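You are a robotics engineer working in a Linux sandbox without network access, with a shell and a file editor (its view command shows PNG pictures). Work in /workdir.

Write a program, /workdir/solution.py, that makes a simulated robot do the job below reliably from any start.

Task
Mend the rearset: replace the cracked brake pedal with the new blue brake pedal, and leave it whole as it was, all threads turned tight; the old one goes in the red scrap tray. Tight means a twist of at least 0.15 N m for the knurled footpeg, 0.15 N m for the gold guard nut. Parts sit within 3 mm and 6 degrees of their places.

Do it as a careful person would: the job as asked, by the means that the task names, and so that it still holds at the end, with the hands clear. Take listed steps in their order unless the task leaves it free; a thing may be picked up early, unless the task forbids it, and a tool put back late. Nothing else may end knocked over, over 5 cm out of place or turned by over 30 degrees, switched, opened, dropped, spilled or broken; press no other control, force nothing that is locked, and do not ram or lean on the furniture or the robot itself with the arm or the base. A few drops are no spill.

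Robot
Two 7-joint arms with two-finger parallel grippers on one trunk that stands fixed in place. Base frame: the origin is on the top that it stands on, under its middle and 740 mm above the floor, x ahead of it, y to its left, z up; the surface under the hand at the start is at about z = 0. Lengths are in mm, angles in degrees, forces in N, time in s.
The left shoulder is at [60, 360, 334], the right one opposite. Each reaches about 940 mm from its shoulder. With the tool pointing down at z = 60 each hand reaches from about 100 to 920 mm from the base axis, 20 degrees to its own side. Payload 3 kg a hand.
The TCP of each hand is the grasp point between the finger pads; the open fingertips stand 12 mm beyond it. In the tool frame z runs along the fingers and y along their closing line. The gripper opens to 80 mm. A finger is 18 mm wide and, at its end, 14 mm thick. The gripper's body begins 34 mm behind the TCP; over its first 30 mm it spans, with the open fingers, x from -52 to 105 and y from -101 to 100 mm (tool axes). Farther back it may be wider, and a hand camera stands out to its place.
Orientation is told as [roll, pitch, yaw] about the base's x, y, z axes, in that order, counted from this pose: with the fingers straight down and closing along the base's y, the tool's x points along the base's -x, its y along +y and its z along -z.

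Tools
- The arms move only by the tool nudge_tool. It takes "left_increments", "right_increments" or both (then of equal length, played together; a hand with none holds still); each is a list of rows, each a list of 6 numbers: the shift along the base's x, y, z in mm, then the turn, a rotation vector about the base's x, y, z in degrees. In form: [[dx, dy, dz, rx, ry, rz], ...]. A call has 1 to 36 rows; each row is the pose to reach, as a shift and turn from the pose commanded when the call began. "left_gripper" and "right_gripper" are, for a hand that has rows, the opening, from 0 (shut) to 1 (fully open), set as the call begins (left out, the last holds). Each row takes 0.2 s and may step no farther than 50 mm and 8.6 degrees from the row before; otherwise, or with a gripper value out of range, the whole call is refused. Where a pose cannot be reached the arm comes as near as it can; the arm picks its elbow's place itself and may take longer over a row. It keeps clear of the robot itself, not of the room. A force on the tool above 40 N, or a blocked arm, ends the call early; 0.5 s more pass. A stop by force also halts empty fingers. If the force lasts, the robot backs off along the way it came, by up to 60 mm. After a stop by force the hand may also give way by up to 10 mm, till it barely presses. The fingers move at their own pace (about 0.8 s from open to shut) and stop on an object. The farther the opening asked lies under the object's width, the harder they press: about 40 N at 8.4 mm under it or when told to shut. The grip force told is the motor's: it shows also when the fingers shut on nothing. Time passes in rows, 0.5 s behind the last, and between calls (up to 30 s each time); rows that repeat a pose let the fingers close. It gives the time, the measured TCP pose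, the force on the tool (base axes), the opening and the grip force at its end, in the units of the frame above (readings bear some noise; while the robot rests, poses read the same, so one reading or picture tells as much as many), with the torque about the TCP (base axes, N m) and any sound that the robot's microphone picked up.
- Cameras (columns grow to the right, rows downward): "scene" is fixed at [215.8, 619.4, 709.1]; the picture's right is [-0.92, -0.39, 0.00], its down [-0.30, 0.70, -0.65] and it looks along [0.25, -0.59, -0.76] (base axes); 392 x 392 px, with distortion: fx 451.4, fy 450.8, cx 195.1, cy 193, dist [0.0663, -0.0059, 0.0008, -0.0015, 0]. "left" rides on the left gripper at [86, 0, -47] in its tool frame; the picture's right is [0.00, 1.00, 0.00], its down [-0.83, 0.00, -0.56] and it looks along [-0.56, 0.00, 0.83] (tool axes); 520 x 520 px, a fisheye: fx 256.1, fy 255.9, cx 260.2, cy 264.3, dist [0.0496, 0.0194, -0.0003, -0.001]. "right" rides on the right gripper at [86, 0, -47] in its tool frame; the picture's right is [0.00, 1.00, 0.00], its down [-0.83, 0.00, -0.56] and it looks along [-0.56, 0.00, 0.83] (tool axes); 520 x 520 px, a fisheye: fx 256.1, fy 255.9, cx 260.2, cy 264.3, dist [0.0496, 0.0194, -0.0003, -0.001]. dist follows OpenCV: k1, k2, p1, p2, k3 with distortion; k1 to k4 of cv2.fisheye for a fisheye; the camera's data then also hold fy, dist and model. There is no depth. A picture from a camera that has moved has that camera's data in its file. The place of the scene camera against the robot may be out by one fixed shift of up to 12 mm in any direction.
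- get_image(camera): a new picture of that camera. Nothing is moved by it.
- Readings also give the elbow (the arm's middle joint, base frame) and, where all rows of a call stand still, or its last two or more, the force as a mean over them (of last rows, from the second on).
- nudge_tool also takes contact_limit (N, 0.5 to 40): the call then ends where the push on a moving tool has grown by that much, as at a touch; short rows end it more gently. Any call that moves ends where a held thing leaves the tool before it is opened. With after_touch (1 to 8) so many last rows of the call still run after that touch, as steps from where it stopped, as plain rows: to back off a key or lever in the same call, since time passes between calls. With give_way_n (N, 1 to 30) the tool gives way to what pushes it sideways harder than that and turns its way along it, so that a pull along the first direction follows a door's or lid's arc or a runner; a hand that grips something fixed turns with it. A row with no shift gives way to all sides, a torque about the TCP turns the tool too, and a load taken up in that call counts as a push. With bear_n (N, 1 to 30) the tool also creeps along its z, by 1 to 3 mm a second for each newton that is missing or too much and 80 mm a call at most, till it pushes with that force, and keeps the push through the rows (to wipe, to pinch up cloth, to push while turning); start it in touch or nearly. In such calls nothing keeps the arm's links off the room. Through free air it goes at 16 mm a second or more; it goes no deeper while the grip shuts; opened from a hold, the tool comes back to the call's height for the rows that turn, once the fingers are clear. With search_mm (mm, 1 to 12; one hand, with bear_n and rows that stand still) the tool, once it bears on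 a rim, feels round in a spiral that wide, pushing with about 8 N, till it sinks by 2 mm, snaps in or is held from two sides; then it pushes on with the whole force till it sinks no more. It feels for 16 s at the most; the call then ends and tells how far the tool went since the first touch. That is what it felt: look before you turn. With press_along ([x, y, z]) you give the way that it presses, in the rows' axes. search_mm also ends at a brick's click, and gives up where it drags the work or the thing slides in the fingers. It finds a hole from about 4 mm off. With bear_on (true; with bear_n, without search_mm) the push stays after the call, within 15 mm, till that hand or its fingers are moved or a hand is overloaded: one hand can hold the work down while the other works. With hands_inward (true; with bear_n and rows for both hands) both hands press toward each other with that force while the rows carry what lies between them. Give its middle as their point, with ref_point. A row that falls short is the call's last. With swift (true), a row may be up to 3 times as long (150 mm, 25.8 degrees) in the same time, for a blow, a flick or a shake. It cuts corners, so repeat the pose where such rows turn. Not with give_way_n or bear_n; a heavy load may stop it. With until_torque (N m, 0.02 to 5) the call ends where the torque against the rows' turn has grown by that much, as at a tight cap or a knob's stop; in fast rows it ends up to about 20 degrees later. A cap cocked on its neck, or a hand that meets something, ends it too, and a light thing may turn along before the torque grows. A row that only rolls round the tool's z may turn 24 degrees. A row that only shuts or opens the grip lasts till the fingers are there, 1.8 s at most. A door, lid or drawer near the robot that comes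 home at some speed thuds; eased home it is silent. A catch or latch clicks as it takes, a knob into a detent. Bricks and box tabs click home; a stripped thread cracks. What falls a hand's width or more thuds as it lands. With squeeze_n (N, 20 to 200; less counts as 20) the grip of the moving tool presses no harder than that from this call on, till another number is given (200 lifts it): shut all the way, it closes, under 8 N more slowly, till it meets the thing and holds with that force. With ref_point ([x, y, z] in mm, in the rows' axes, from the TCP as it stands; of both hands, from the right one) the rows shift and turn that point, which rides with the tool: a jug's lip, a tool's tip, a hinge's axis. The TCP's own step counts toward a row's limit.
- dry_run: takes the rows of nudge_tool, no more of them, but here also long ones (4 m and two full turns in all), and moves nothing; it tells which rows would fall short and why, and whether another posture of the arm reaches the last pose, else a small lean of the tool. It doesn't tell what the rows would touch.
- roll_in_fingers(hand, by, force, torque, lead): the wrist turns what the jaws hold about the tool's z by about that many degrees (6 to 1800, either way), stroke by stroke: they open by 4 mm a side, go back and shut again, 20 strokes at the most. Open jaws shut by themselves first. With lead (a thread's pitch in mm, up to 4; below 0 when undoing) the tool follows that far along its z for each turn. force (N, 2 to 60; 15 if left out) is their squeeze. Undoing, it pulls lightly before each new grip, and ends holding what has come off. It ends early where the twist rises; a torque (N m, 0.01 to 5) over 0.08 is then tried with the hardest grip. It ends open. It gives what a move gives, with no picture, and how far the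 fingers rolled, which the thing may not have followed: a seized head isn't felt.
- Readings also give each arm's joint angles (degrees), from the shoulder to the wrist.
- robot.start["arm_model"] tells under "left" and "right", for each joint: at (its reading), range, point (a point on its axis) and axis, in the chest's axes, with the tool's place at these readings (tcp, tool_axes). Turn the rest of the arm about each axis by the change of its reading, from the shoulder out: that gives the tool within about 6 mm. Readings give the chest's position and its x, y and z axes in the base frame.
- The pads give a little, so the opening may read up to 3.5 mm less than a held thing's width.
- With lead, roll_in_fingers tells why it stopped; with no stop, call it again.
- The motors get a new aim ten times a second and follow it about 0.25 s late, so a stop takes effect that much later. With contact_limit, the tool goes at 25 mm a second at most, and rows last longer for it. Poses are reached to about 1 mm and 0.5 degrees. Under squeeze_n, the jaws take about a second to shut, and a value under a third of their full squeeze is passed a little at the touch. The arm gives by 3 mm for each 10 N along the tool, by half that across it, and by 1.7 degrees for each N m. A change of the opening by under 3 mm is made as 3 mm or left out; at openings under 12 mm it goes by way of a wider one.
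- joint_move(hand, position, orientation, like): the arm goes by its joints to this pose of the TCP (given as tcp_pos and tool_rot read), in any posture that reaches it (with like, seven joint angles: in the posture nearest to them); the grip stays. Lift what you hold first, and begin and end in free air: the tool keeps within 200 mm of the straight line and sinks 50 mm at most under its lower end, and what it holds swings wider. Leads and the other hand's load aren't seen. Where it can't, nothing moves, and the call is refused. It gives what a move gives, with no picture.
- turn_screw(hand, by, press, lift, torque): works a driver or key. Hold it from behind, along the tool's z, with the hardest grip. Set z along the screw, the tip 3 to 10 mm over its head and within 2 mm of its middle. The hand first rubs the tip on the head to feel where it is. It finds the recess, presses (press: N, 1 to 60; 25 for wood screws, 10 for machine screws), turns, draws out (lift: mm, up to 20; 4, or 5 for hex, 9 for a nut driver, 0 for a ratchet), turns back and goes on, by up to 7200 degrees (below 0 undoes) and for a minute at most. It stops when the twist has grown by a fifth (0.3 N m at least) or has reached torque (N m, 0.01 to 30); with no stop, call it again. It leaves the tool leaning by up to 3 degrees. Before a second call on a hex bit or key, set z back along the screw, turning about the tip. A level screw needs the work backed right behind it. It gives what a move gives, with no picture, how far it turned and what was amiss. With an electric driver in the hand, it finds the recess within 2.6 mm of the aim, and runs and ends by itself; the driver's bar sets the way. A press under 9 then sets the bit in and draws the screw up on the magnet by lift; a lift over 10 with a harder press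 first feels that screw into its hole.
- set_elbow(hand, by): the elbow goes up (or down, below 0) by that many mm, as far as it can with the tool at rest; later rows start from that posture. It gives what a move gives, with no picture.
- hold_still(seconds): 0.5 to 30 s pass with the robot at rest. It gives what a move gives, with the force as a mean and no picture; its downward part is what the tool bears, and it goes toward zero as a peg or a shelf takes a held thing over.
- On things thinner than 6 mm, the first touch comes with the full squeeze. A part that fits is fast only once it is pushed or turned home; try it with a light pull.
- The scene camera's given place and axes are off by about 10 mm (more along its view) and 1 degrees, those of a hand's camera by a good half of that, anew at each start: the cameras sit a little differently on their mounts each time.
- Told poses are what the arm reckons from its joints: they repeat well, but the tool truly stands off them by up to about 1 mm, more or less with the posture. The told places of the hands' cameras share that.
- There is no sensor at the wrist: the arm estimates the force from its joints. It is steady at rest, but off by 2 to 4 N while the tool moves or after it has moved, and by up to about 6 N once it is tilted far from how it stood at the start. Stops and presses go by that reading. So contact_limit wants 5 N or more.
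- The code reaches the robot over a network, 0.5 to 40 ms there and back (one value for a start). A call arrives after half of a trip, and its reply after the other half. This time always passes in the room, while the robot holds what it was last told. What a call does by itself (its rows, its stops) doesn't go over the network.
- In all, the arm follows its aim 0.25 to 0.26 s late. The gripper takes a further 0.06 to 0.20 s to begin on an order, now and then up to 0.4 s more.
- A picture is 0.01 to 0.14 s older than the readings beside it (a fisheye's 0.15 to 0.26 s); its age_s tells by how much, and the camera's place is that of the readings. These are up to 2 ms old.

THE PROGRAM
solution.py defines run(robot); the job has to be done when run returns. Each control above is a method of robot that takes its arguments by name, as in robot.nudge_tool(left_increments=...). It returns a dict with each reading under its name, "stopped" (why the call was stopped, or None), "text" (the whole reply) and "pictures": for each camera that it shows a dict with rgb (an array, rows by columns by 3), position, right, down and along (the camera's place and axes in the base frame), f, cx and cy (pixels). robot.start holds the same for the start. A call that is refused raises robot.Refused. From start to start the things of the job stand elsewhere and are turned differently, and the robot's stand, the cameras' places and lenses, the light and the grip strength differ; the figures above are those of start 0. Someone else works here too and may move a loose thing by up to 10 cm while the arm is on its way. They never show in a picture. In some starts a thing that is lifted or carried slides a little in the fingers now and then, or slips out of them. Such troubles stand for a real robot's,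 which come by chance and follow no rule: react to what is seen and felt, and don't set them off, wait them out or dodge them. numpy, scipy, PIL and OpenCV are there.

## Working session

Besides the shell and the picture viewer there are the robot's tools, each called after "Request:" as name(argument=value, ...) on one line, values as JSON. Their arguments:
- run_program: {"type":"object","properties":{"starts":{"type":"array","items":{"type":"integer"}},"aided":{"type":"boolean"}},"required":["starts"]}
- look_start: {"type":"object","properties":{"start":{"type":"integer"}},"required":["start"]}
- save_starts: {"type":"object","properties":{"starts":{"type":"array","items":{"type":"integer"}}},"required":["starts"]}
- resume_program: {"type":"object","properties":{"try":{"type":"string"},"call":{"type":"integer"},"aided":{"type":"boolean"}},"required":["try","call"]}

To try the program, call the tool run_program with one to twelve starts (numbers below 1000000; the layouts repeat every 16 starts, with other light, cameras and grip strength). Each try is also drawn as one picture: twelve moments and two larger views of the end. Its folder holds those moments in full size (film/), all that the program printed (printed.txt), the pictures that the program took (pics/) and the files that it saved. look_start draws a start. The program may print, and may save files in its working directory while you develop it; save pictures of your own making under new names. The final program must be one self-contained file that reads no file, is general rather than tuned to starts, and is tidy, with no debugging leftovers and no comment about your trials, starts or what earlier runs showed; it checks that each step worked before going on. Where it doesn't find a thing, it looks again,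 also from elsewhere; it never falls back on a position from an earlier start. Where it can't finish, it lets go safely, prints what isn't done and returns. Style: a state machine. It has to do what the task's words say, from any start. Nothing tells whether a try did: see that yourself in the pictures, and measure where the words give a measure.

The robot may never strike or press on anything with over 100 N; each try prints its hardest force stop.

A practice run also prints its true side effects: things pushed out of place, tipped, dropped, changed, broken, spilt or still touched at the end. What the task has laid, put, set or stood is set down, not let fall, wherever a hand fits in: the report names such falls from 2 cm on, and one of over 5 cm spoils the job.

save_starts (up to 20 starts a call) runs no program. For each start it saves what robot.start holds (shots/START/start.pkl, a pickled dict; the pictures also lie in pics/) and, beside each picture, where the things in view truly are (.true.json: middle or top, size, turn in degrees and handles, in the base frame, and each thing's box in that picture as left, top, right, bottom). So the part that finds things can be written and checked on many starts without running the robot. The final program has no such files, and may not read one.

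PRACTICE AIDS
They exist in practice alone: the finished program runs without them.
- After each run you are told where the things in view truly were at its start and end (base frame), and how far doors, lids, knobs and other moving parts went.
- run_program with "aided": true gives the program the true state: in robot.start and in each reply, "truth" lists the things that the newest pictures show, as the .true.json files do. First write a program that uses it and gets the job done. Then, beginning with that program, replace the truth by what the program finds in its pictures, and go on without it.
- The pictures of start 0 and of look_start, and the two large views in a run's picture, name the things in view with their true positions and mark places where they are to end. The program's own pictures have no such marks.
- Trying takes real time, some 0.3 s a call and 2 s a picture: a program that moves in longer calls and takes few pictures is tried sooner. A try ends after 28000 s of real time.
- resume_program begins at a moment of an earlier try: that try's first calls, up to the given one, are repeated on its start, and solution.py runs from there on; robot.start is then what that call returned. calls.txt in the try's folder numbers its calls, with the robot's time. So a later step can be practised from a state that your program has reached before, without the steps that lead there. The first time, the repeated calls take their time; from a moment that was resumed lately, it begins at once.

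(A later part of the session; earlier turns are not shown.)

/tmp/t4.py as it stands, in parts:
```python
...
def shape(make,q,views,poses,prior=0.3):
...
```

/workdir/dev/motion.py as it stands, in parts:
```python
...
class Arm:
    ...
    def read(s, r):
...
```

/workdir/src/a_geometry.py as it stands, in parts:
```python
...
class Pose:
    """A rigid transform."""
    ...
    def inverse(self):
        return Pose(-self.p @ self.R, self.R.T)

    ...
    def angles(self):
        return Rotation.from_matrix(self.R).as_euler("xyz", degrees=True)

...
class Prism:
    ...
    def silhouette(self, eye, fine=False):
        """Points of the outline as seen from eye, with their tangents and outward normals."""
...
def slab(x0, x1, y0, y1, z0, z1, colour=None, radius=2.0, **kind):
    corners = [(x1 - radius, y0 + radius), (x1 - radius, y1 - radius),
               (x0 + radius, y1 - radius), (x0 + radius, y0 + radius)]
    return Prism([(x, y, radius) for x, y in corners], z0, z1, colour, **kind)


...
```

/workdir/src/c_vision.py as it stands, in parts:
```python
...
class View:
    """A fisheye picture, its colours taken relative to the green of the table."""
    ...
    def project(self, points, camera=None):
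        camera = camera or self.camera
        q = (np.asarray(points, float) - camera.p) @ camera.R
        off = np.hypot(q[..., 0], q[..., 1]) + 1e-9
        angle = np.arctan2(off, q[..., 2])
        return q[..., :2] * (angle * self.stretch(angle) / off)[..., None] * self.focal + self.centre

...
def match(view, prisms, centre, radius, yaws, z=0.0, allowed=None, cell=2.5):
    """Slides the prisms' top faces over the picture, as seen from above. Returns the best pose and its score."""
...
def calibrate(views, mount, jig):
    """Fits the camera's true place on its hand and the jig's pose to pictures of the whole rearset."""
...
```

View /tmp/m.png

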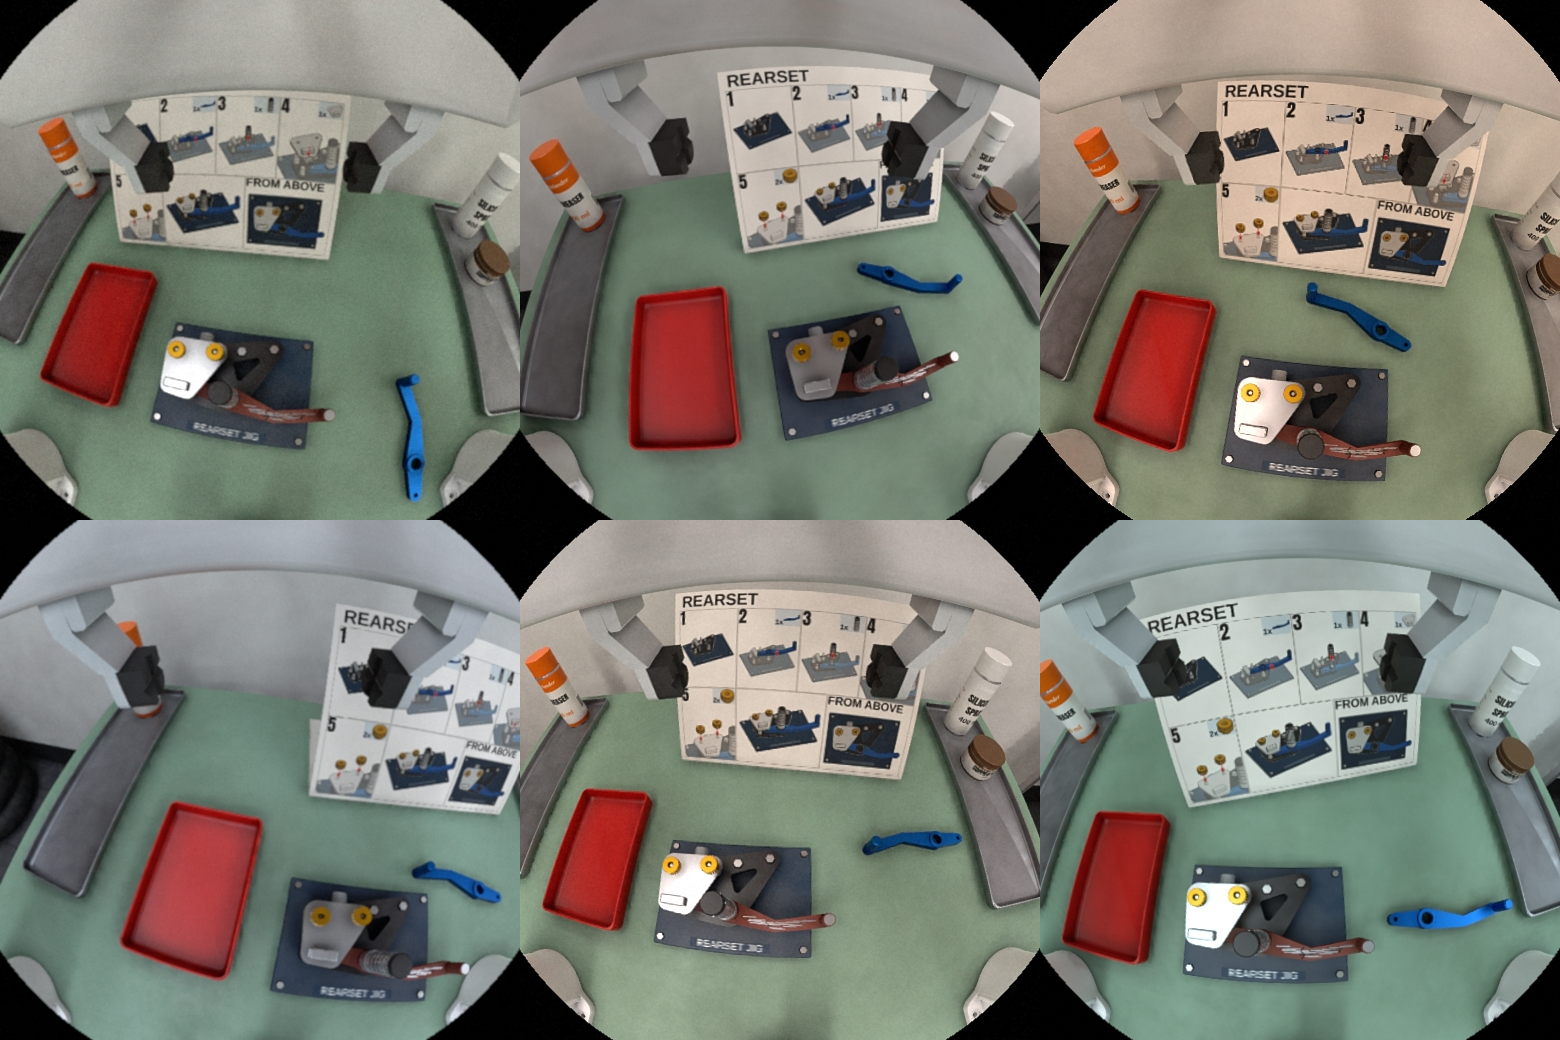

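```bash
cd /workdir && cat > dev/lib.py <<'EOF'
import pickle,time,glob,os,sys
exec(''.join(open(f).read() for f in sorted(glob.glob('/workdir/src/[a-z]_*.py'))))
np.set_printoptions(suppress=True,linewidth=200)
def load(f,m=None):
    d=pickle.load(open(f,'rb')); v=View(d['pic'],m or Pose.at()); v.d=d; v.rgb=d['pic']['rgb']; return v
def draw(view, prisms, pose, scale=3, box=None, edges=None):
    im = cv2.resize(view.rgb, None, fx=scale, fy=scale, interpolation=cv2.INTER_CUBIC); allp = []
    for pr in prisms:
        uv = view.project(pose(pr.silhouette(pose.inverse()(view.camera.p))[0])); allp.append(uv)
        for p in (uv + 0.5) * scale - 0.5: cv2.circle(im, tuple(np.round(p).astype(int).tolist()), 0 if scale<3 else 1, (255, 255, 0), -1)
    if edges is not None:
        for p in (edges + 0.5) * scale - 0.5: cv2.circle(im, tuple(np.round(p).astype(int).tolist()), 0, (0, 255, 255), -1)
    if box:
        a = np.vstack(allp); c = np.clip((a.min(0) + a.max(0)) / 2, box / 2, 520 - box / 2); x, y = ((c - box / 2) * scale).astype(int)
        im = im[y:y + int(box * scale), x:x + int(box * scale)]
    return im[::-1, ::-1]
def sheet(ims, cols, f="/tmp/m.png"):
    h = max(i.shape[0] for i in ims); w = max(i.shape[1] for i in ims)
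    out = np.zeros((h * ((len(ims) + cols - 1) // cols), w * cols, 3), np.uint8)
    for k, i in enumerate(ims): out[k // cols * h:k // cols * h + i.shape[0], k % cols * w:k % cols * w + i.shape[1]] = i
    cv2.imwrite(f, out[..., ::-1])
def P(p): return '(%s %s)'%(p.p.round(2),p.angles.round(2))
EOF
cat > /tmp/t7.py <<'EOF'
exec(open('/workdir/dev/lib.py').read())
ims=[]
for st in (1,4,7,9,10,15):
    sv=[load(f'runs/011_start{st}/Ls{k}.pkl') for k in range(3)]
    T={t['name']:t for t in sv[0].d['truth'] if 'centre' in t}
    jig,sc=match(sv[0],[PLATE]+FITTED_NUTS,(260,0),260,range(0,360,5),cell=4)
    m,j,q=calibrate(sv,Pose.at(),jig)
    vs=sv+[load(f'runs/011_start{st}/Lc{k}.pkl',m) for k in (0,1,2,3,5)]
    m,j,q=calibrate(vs,m,j)
    pickle.dump((m.p,m.R,j.p,j.R),open(f'/tmp/cal{st}.pkl','wb'))
    t=T['red scrap tray']; tp=Pose.at(*t['centre'][:2],0,yaw=t['yaw'])
    for sh in ([slab(-75,75,-115,115,0,30,'red',radius=14,step=4)],[slab(-75,75,-115,115,24,30,'red',radius=12,step=4),slab(-69,69,-109,109,0,24,'red',radius=10,step=4)]):
        p,sc=match(sv[0],sh,(280,0),380,range(0,180,6),cell=3); p2,q=fit(sv,sh,p)
        print(st,P(tp.inverse()*p),round(sc,2),P(tp.inverse()*p2),round(q,2))
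    ims.append(draw(sv[0],[slab(-75,75,-115,115,0,30,'red',radius=14,step=4)],tp,2.5,200))
sheet(ims,3)
EOF
python3 /tmp/t7.py
```

```text
1 ([8.06 0.12 0.  ] [   0.    0. -178.]) 0.71 ([-2.43 -0.83  0.  ] [   0.      0.   -179.98]) 0.53
1 ([8.06 0.12 0.  ] [   0.    0. -178.]) 0.71 ([3.3  0.26 0.  ] [   0.      0.   -179.86]) 0.44
4 ([2.44 2.65 0.  ] [   0.    0. -177.]) 0.9 ([-1.06  0.28  0.  ] [   0.      0.   -179.59]) 0.51
4 ([2.44 2.65 0.  ] [   0.    0. -177.]) 0.89 ([2.23 1.09 0.  ] [   0.     0.  -179.5]) 0.43
7 ([ 5.08 -0.47  0.  ] [  0.   0. 180.]) 0.81 ([-3.15 -1.72  0.  ] [  0.     0.   179.87]) 0.42
7 ([ 5.08 -0.47  0.  ] [  0.   0. 180.]) 0.81 ([2.7  1.24 0.  ] [  0.    0.  179.9]) 0.54
9 ([-0.21  0.98  0.  ] [  0.   0. 180.]) 0.95 ([-0.72  0.95  0.  ] [  0.     0.   179.92]) 0.56
9 ([-0.21  0.98  0.  ] [  0.   0. 180.]) 0.95 ([0.98 3.88 0.  ] [   0.      0.   -179.78]) 0.29
10 ([ 2.03 -0.93  0.  ] [   0.    0. -178.]) 0.67 ([-3.28 -0.99  0.  ] [  0.     0.   179.82]) 0.54
10 ([-0.96 -1.03  0.  ] [   0.    0. -178.]) 0.67 ([ 2.65 -0.39  0.  ] [  0.     0.   179.83]) 0.44
15 ([0. 1. 0.] [  0.   0. 180.]) 0.7 ([-3.48 -0.87  0.  ] [   0.      0.   -179.74]) 0.49
15 ([0. 1. 0.] [  0.   0. 180.]) 0.7 ([ 2.45 -0.11  0.  ] [   0.      0.   -179.72]) 0.45
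```

View /tmp/m.png

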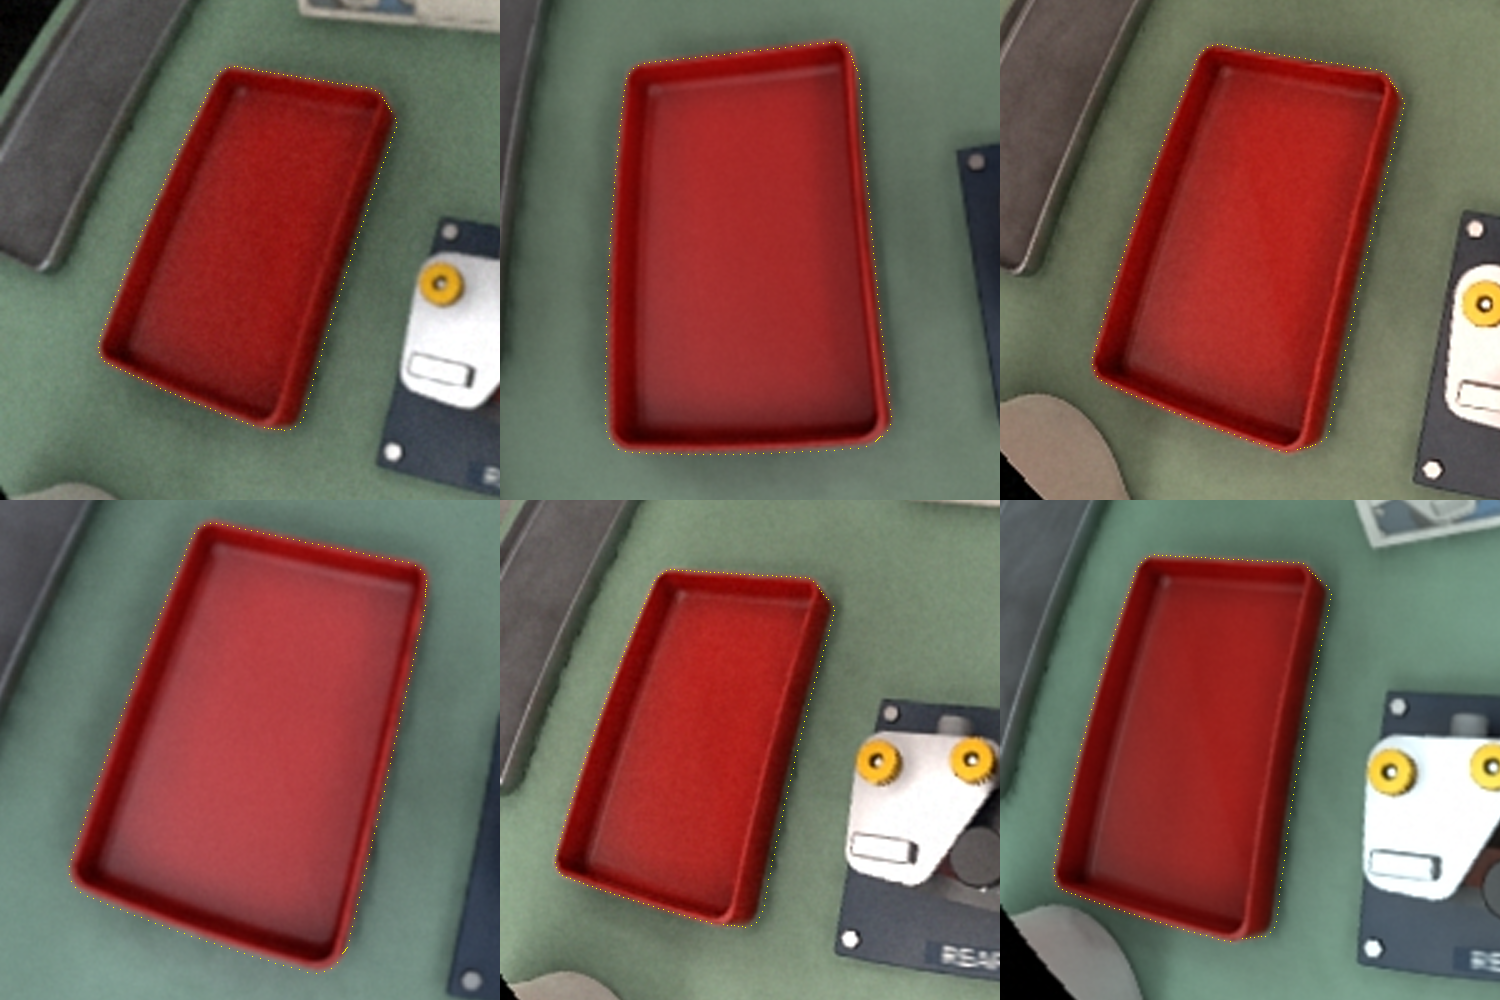

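```bash
cd /workdir && df -h . | tail -1 && ls runs/011_start1 runs/011_start1/pics | head -60 && cat runs/011_start1/pics/*left.json | head -c 900; echo; cut -c1-230 runs/010_start0/calls.txt | sed -n '118,135p;178,200p'
```

```text
/dev/vda        252G  1.8G   80G   3% /
runs/011_start1:
Lc0.pkl
Lc1.pkl
Lc2.pkl
Lc3.pkl
Lc4.pkl
Lc5.pkl
Ls0.pkl
Ls1.pkl
Ls2.pkl
Rc0.pkl
Rc1.pkl
Rc2.pkl
Rc3.pkl
Rc4.pkl
Rc5.pkl
Rs0.pkl
calls.txt
film
film.png
pics
printed.txt
solution.py

runs/011_start1/pics:
000_left.json
000_left.png
000_right.json
000_right.png
000_scene.json
000_scene.png
007_left.json
007_left.png
010_left.json
010_left.png
015_left.json
015_left.png
018_left.json
018_left.png
022_left.json
022_left.png
026_left.json
026_left.png
029_left.json
029_left.png
032_left.json
032_left.png
034_left.json
034_left.png
042_right.json
042_right.png
045_right.json
045_right.png
049_right.json
049_right.png
053_right.json
053_right.png
056_right.json
056_right.png
059_right.json
{"position": [421.7, 362.9, 365.2], "right": [0.0005, 1.0, 0.0013], "down": [0.8272, -0.0011, 0.5619], "along": [0.5619, 0.0008, -0.8272], "f": 256.1, "cx": 260.2, "cy": 264.3, "fy": 255.9, "dist": [0.0496, 0.0194, -0.0003, -0.001], "model": "fisheye", "age_s": 0.153}{"position": [215.7, 0.4, 375.1], "right": [0.0003, 1.0, 0.0008], "down": [0.8273, -0.0007, 0.5618], "along": [0.5618, 0.0004, -0.8273], "f": 256.1, "cx": 260.2, "cy": 264.3, "fy": 255.9, "dist": [0.0496, 0.0194, -0.0003, -0.001], "model": "fisheye", "age_s": 0.181}{"position": [251.0, -200.0, 344.6], "right": [0.7073, 0.7069, 0.0036], "down": [0.5841, -0.5875, 0.5601], "along": [0.398, -0.3941, -0.8284], "f": 256.1, "cx": 260.2, "cy": 264.3, "fy": 255.9, "dist": [0.0496, 0.0194, -0.0003, -0.001], "model": "fisheye", "age_s": 0.171}{"position":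 [414.1, 48.5, 324.7], "right": [-0.0016, -1.0, -0.001], "down": [-0.8269, 0.0008,
118 630.5 s get_image
119 631.7 s nudge_tool
120 631.7 s get_image
121 634.3 s nudge_tool
122 634.3 s get_image
123 634.5 s get_image
124 635.4 s nudge_tool
125 635.4 s get_image
126 637.7 s nudge_tool
127 639.4 s nudge_tool
128 642.5 s nudge_tool
129 643.6 s nudge_tool
130 643.6 s get_image
131 644.8 s nudge_tool
132 644.8 s get_image
133 646.0 s nudge_tool
134 646.0 s get_image
135 647.9 s nudge_tool
178 697.8 s get_image
179 699.4 s nudge_tool
180 700.5 s nudge_tool
181 700.5 s get_image
182 702.1 s nudge_tool
183 702.2 s get_image
184 702.3 s get_image
185 704.2 s nudge_tool
186 705.1 s nudge_tool
187 705.1 s get_image
188 709.4 s nudge_tool
189 709.4 s get_image
190 709.4 s get_image
191 712.0 s nudge_tool
192 712.9 s nudge_tool
193 713.8 s nudge_tool
194 716.8 s nudge_tool
195 716.8 s get_image
196 719.3 s nudge_tool
197 720.2 s nudge_tool
198 721.1 s nudge_tool
199 724.8 s nudge_tool
200 724.8 s get_image
```

```bash
cd /workdir && for r in 004 008 009; do echo "== $r"; sed -n '/^def run/,$p' runs/${r}_start0/solution.py | cut -c1-220; done; cut -c1-260 runs/009_start0/printed.txt | tail -22
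```

```text
== 004
def run(robot):
    R=Arm(robot,'right'); L=Arm(robot,'left')
    L.move([400,120,360]); L.show()
    L.move([280,60,200],-100); L.show(); L.snap('s0')
    L.move([275,20,150],-100); L.show(); L.snap('s1')
    L.move([275,20,200],-100); L.show()
    L.move([220,0,200],-10); L.show()
    L.move([200,0,140],-10); L.show(); L.snap('s2')
    L.move([200,0,220],-10); L.show()
    L.move([300,-300,150],-67); L.show(); L.snap('p0')
    L.move([310,-340,80],-67); L.show(); L.snap('p1')
    L.move([310,-300,80],23); L.show(); L.snap('p2')
    L.move([310,-300,200],23); L.show()
    L.move([241,-54,200],-40,grip=0.5); L.show()
    L.move([241,-54,140],-40); L.show(); L.snap('f0')
    L.move([241,-54,112],-40,step=10); L.show(); L.snap('f1')
    L.nudge([[0]*6]*6,grip=0,squeeze_n=20); L.show(); L.snap('f2')
    r=L.roll(by=-360,force=40,lead=-1.25); print(r['text']); L.truth('footpeg')
    r=L.roll(by=-360,force=20,lead=-1.25); L.truth('footpeg')
    r=L.roll(by=-1080,force=20,lead=-1.25); L.truth('footpeg'); print(r['text']);
    L.snap('f3')
== 008
def run(robot):
    R=Arm(robot,'right'); L=Arm(robot,'left')
    L.move(J(-64,3,100),-100,grip=0.35); L.move(J(-64,3,73),-100,step=8); L.show(); L.snap('r0')
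    L.nudge([[0]*6]*2,grip=0,squeeze_n=40); L.show('grip'); L.snap('r1')
    dz(L,20,10,contact_limit=15); L.show('lift'); L.snap('r2'); L.truth('guard')
    L.move(J(-64,3,115),-100); L.snap('r3')
    L.move(J(80,-135,115),-100); L.move(J(80,-135,28),-100,step=20); L.show()
    dz(L,-14,14,contact_limit=6); L.show('down'); L.nudge([[0]*6]*2,grip=0.35); L.truth('heel')
    dz(L,50,3); L.snap('r4'); dz(L,60,3); L.snap('r5')
    L.move(J(-20,20,130),-100,grip=0.6); L.snap('b0')
    L.move(J(-20,20,130),-10); L.snap('b1')
    L.move(J(0,0,130),-100); L.move(J(0,0,44.5),-100,step=15); L.show(); L.snap('q0')
    L.nudge([[0]*6]*2,grip=0,squeeze_n=40); L.show('grip'); L.snap('q1')
    dz(L,10,5,contact_limit=15); L.show('lift'); L.snap('q2'); L.truth('cracked')
    dz(L,30,10,contact_limit=15); L.show('lift'); L.snap('q3'); L.truth('cracked')
    L.move(J(0,0,130),-100); L.snap('q4')
    L.move(J(-244,22,130),-10); L.show(); L.move(J(-244,22,30),-10,step=20); L.show(); L.snap('q5')
    dz(L,-16,16,contact_limit=6); L.show('down'); L.nudge([[0]*6]*2,grip=0.6); L.truth('cracked')
    dz(L,110,5); L.snap('q6')
    L.move(J(-20,20,130),-10,grip=1); L.snap('c0')
    L.move(J(-20,60,110),-10); L.snap('c1')
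    L.move(J(0,20,110),-100); L.snap('c2')
    L.move(J(-30,20,90),-100); L.snap('c3')
    L.move(J(-30,0,100),-190); L.snap('c4')
    L.move(J(-30,0,100),-55); L.snap('c5')
    L.move(J(-30,-20,90),-10); L.snap('c6')
    L.move(J(0,0,130),-100); L.show()
== 009
def run(robot):
    R=Arm(robot,'right'); L=Arm(robot,'left')
    L.move([271.6,-279,130],-75,grip=0.6); L.snap('t0'); L.move([271.6,-279,60],-75); L.snap('t1'); L.move([271.6,-279,13.5],-75,step=15); L.show()
    L.nudge([[0]*6]*2,grip=0,squeeze_n=40); L.show('grip'); L.snap('t2')
    dz(L,110,5); L.show(); L.snap('t3'); L.truth('blue')
    for i,(dx,dy,dyaw) in enumerate([(0,0,0),(2,0,0),(0,0,2.5),(0,0,-2.5),(-2.5,0,0),(0,0,0)]):
        L.move(J(dx,dy,95),-108+dyaw); L.move(J(dx,dy,78),-108+dyaw); L.show('over %s'%((dx,dy,dyaw),)); 
        if i==0: L.snap('t4')
        dz(L,-36,18,contact_limit=8); L.show('  down'); L.truth('blue')
        if i==0: L.snap('t5')
        if i<5: dz(L,90-L.pos[2],10)
    L.nudge([[0]*6]*2,grip=0.6); dz(L,80,4); L.snap('t6'); L.truth('blue')
    # guard
    L.move(J(80,-135,120),-100,grip=0.35); L.move(J(80,-135,19),-100,step=20)
    L.nudge([[0]*6]*2,grip=0,squeeze_n=40); L.show('grip'); dz(L,100,5); L.snap('u0'); L.truth('heel')
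    for i,(dx,dy,dyaw) in enumerate([(0,0,0),(1.2,0,0),(-1.2,0,0),(0,1.2,0),(0,-1.2,0),(0,0,0)]):
        L.move(J(-64+dx,3+dy,105),-100+dyaw); L.move(J(-64+dx,3+dy,93),-100+dyaw); L.show('over %s'%((dx,dy,dyaw),)); 
        if i==0: L.snap('u1')
        dz(L,-24,16,contact_limit=6); L.show('  down'); L.truth('heel')
        if i==0: L.snap('u2')
        if i<5: dz(L,100-L.pos[2],10)
   T blue brake pedal [230.0, -94.0, 54.0] -98.0 11 [13.0, 94.0]
   T blue brake pedal [230.0, -94.0, 54.0] -98.0 11 [14.0, 94.0]
grip 755.2 [94.0, -108.3, 19.2] [ -0.1  -0.3 -99.9] F [-1.4, -0.7, -1.7] T [0.0, -0.21, -0.19] op 11.3 39.8 j [ 42  34  35 136 -54  23  24] None
   T heel guard [116.0, -126.0, 109.0] -100.0 0 [100.0, 119.0]
over (0, 0, 0) 759.4 [255.2, 10.2, 92.8] [  -0.2   -0.2 -100. ] F [-0.2, 0.1, -2.2] T [-0.01, -0.1, -0.08] op 11.3 40.1 j [ -1  12  56 155 -29  21 -19] None
  down 763.1 [255.3, 9.2, 73.2] [ -0.2  -0.2 -99.9] F [-0.8, -0.2, 0.6] T [0.0, -0.11, -0.04] op 11.3 40.0 j [  6  17  47 153 -38  19 -12] stopped in row 15 (left hand): the force on the tool changed by as much as was asked; the commanded pose now lies on the 
   T heel guard [277.0, -9.0, 64.0] -100.0 0 [54.0, 73.0]
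over (1.2, 0, 0) 767.6 [255.1, 8.3, 92.9] [  0.3   0.1 -99.9] F [-0.7, 0.0, -1.0] T [-0.03, -0.21, -0.11] op 11.3 39.8 j [  0  12  55 154 -30  21 -17] None
  down 769.3 [255.0, 8.5, 87.4] [  0.3   0.  -99.9] F [-0.3, 0.0, -1.2] T [0.03, -0.14, -0.13] op 11.3 40.0 j [  2  14  52 154 -33  20 -15] stopped in row 6 (left hand): the force on the tool changed by as much as was asked; the commanded pose now lies on the 
   T heel guard [277.0, -9.0, 78.0] -100.0 1 [68.0, 89.0]
over (-1.2, 0, 0) 773.6 [256.0, 9.3, 92.9] [  -0.3    0.2 -100.4] F [-1.0, -0.3, -0.3] T [-0.01, -0.14, -0.12] op 11.3 39.8 j [ -1  12  55 154 -29  21 -19] None
  down 777.3 [255.6, 9.6, 73.3] [  -0.3    0.2 -100.4] F [-2.1, 0.9, -0.1] T [-0.16, -0.21, -0.12] op 11.3 39.3 j [  6  16  47 153 -37  20 -13] stopped in row 16 (left hand): the force on the tool changed by as much as was asked; the commanded pose now lies on
   T heel guard [277.0, -8.0, 64.0] -100.0 1 [54.0, 74.0]
over (0, 1.2, 0) 781.6 [257.0, 8.9, 93.1] [ -0.1  -0.2 -99.9] F [0.3, -0.7, -1.1] T [-0.06, -0.09, -0.12] op 11.3 39.9 j [  0  12  55 154 -29  21 -19] None
  down 783.2 [257.0, 9.0, 88.4] [  0.   -0.2 -99.9] F [0.2, -0.6, -1.4] T [-0.07, -0.08, -0.11] op 11.3 40.3 j [  2  13  52 154 -31  20 -17] stopped in row 5 (left hand): the force on the tool changed by as much as was asked; the commanded pose now lies on the
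   T heel guard [279.0, -9.0, 79.0] -100.0 1 [69.0, 90.0]
over (0, -1.2, 0) 787.5 [253.6, 8.8, 93.1] [  0.3   0.1 -99.9] F [-1.5, -0.5, -0.1] T [-0.05, -0.23, -0.08] op 11.3 39.8 j [  1  12  55 155 -29  21 -18] None
  down 789.1 [253.6, 8.3, 87.5] [  0.3   0.  -99.9] F [-0.8, -0.1, 0.8] T [-0.02, -0.18, -0.22] op 11.3 39.8 j [  3  13  52 154 -32  20 -16] stopped in row 6 (left hand): the force on the tool changed by as much as was asked; the commanded pose now lies on the
   T heel guard [275.0, -9.0, 79.0] -100.0 2 [68.0, 90.0]
over (0, 0, 0) 793.5 [255.6, 8.9, 93.6] [ -0.2   0.1 -99.9] F [-0.8, -1.0, -2.4] T [0.04, -0.19, -0.14] op 11.3 39.9 j [  0  12  55 154 -28  21 -19] None
  down 797.1 [255.4, 9.1, 73.4] [ -0.2   0.2 -99.9] F [-1.7, -1.0, -0.2] T [0.02, -0.18, -0.19] op 11.3 40.0 j [  7  16  46 153 -37  20 -12] stopped in row 16 (left hand): the force on the tool changed by as much as was asked; the commanded pose now lies on th
   T heel guard [277.0, -8.0, 64.0] -100.0 1 [53.0, 74.0]
```

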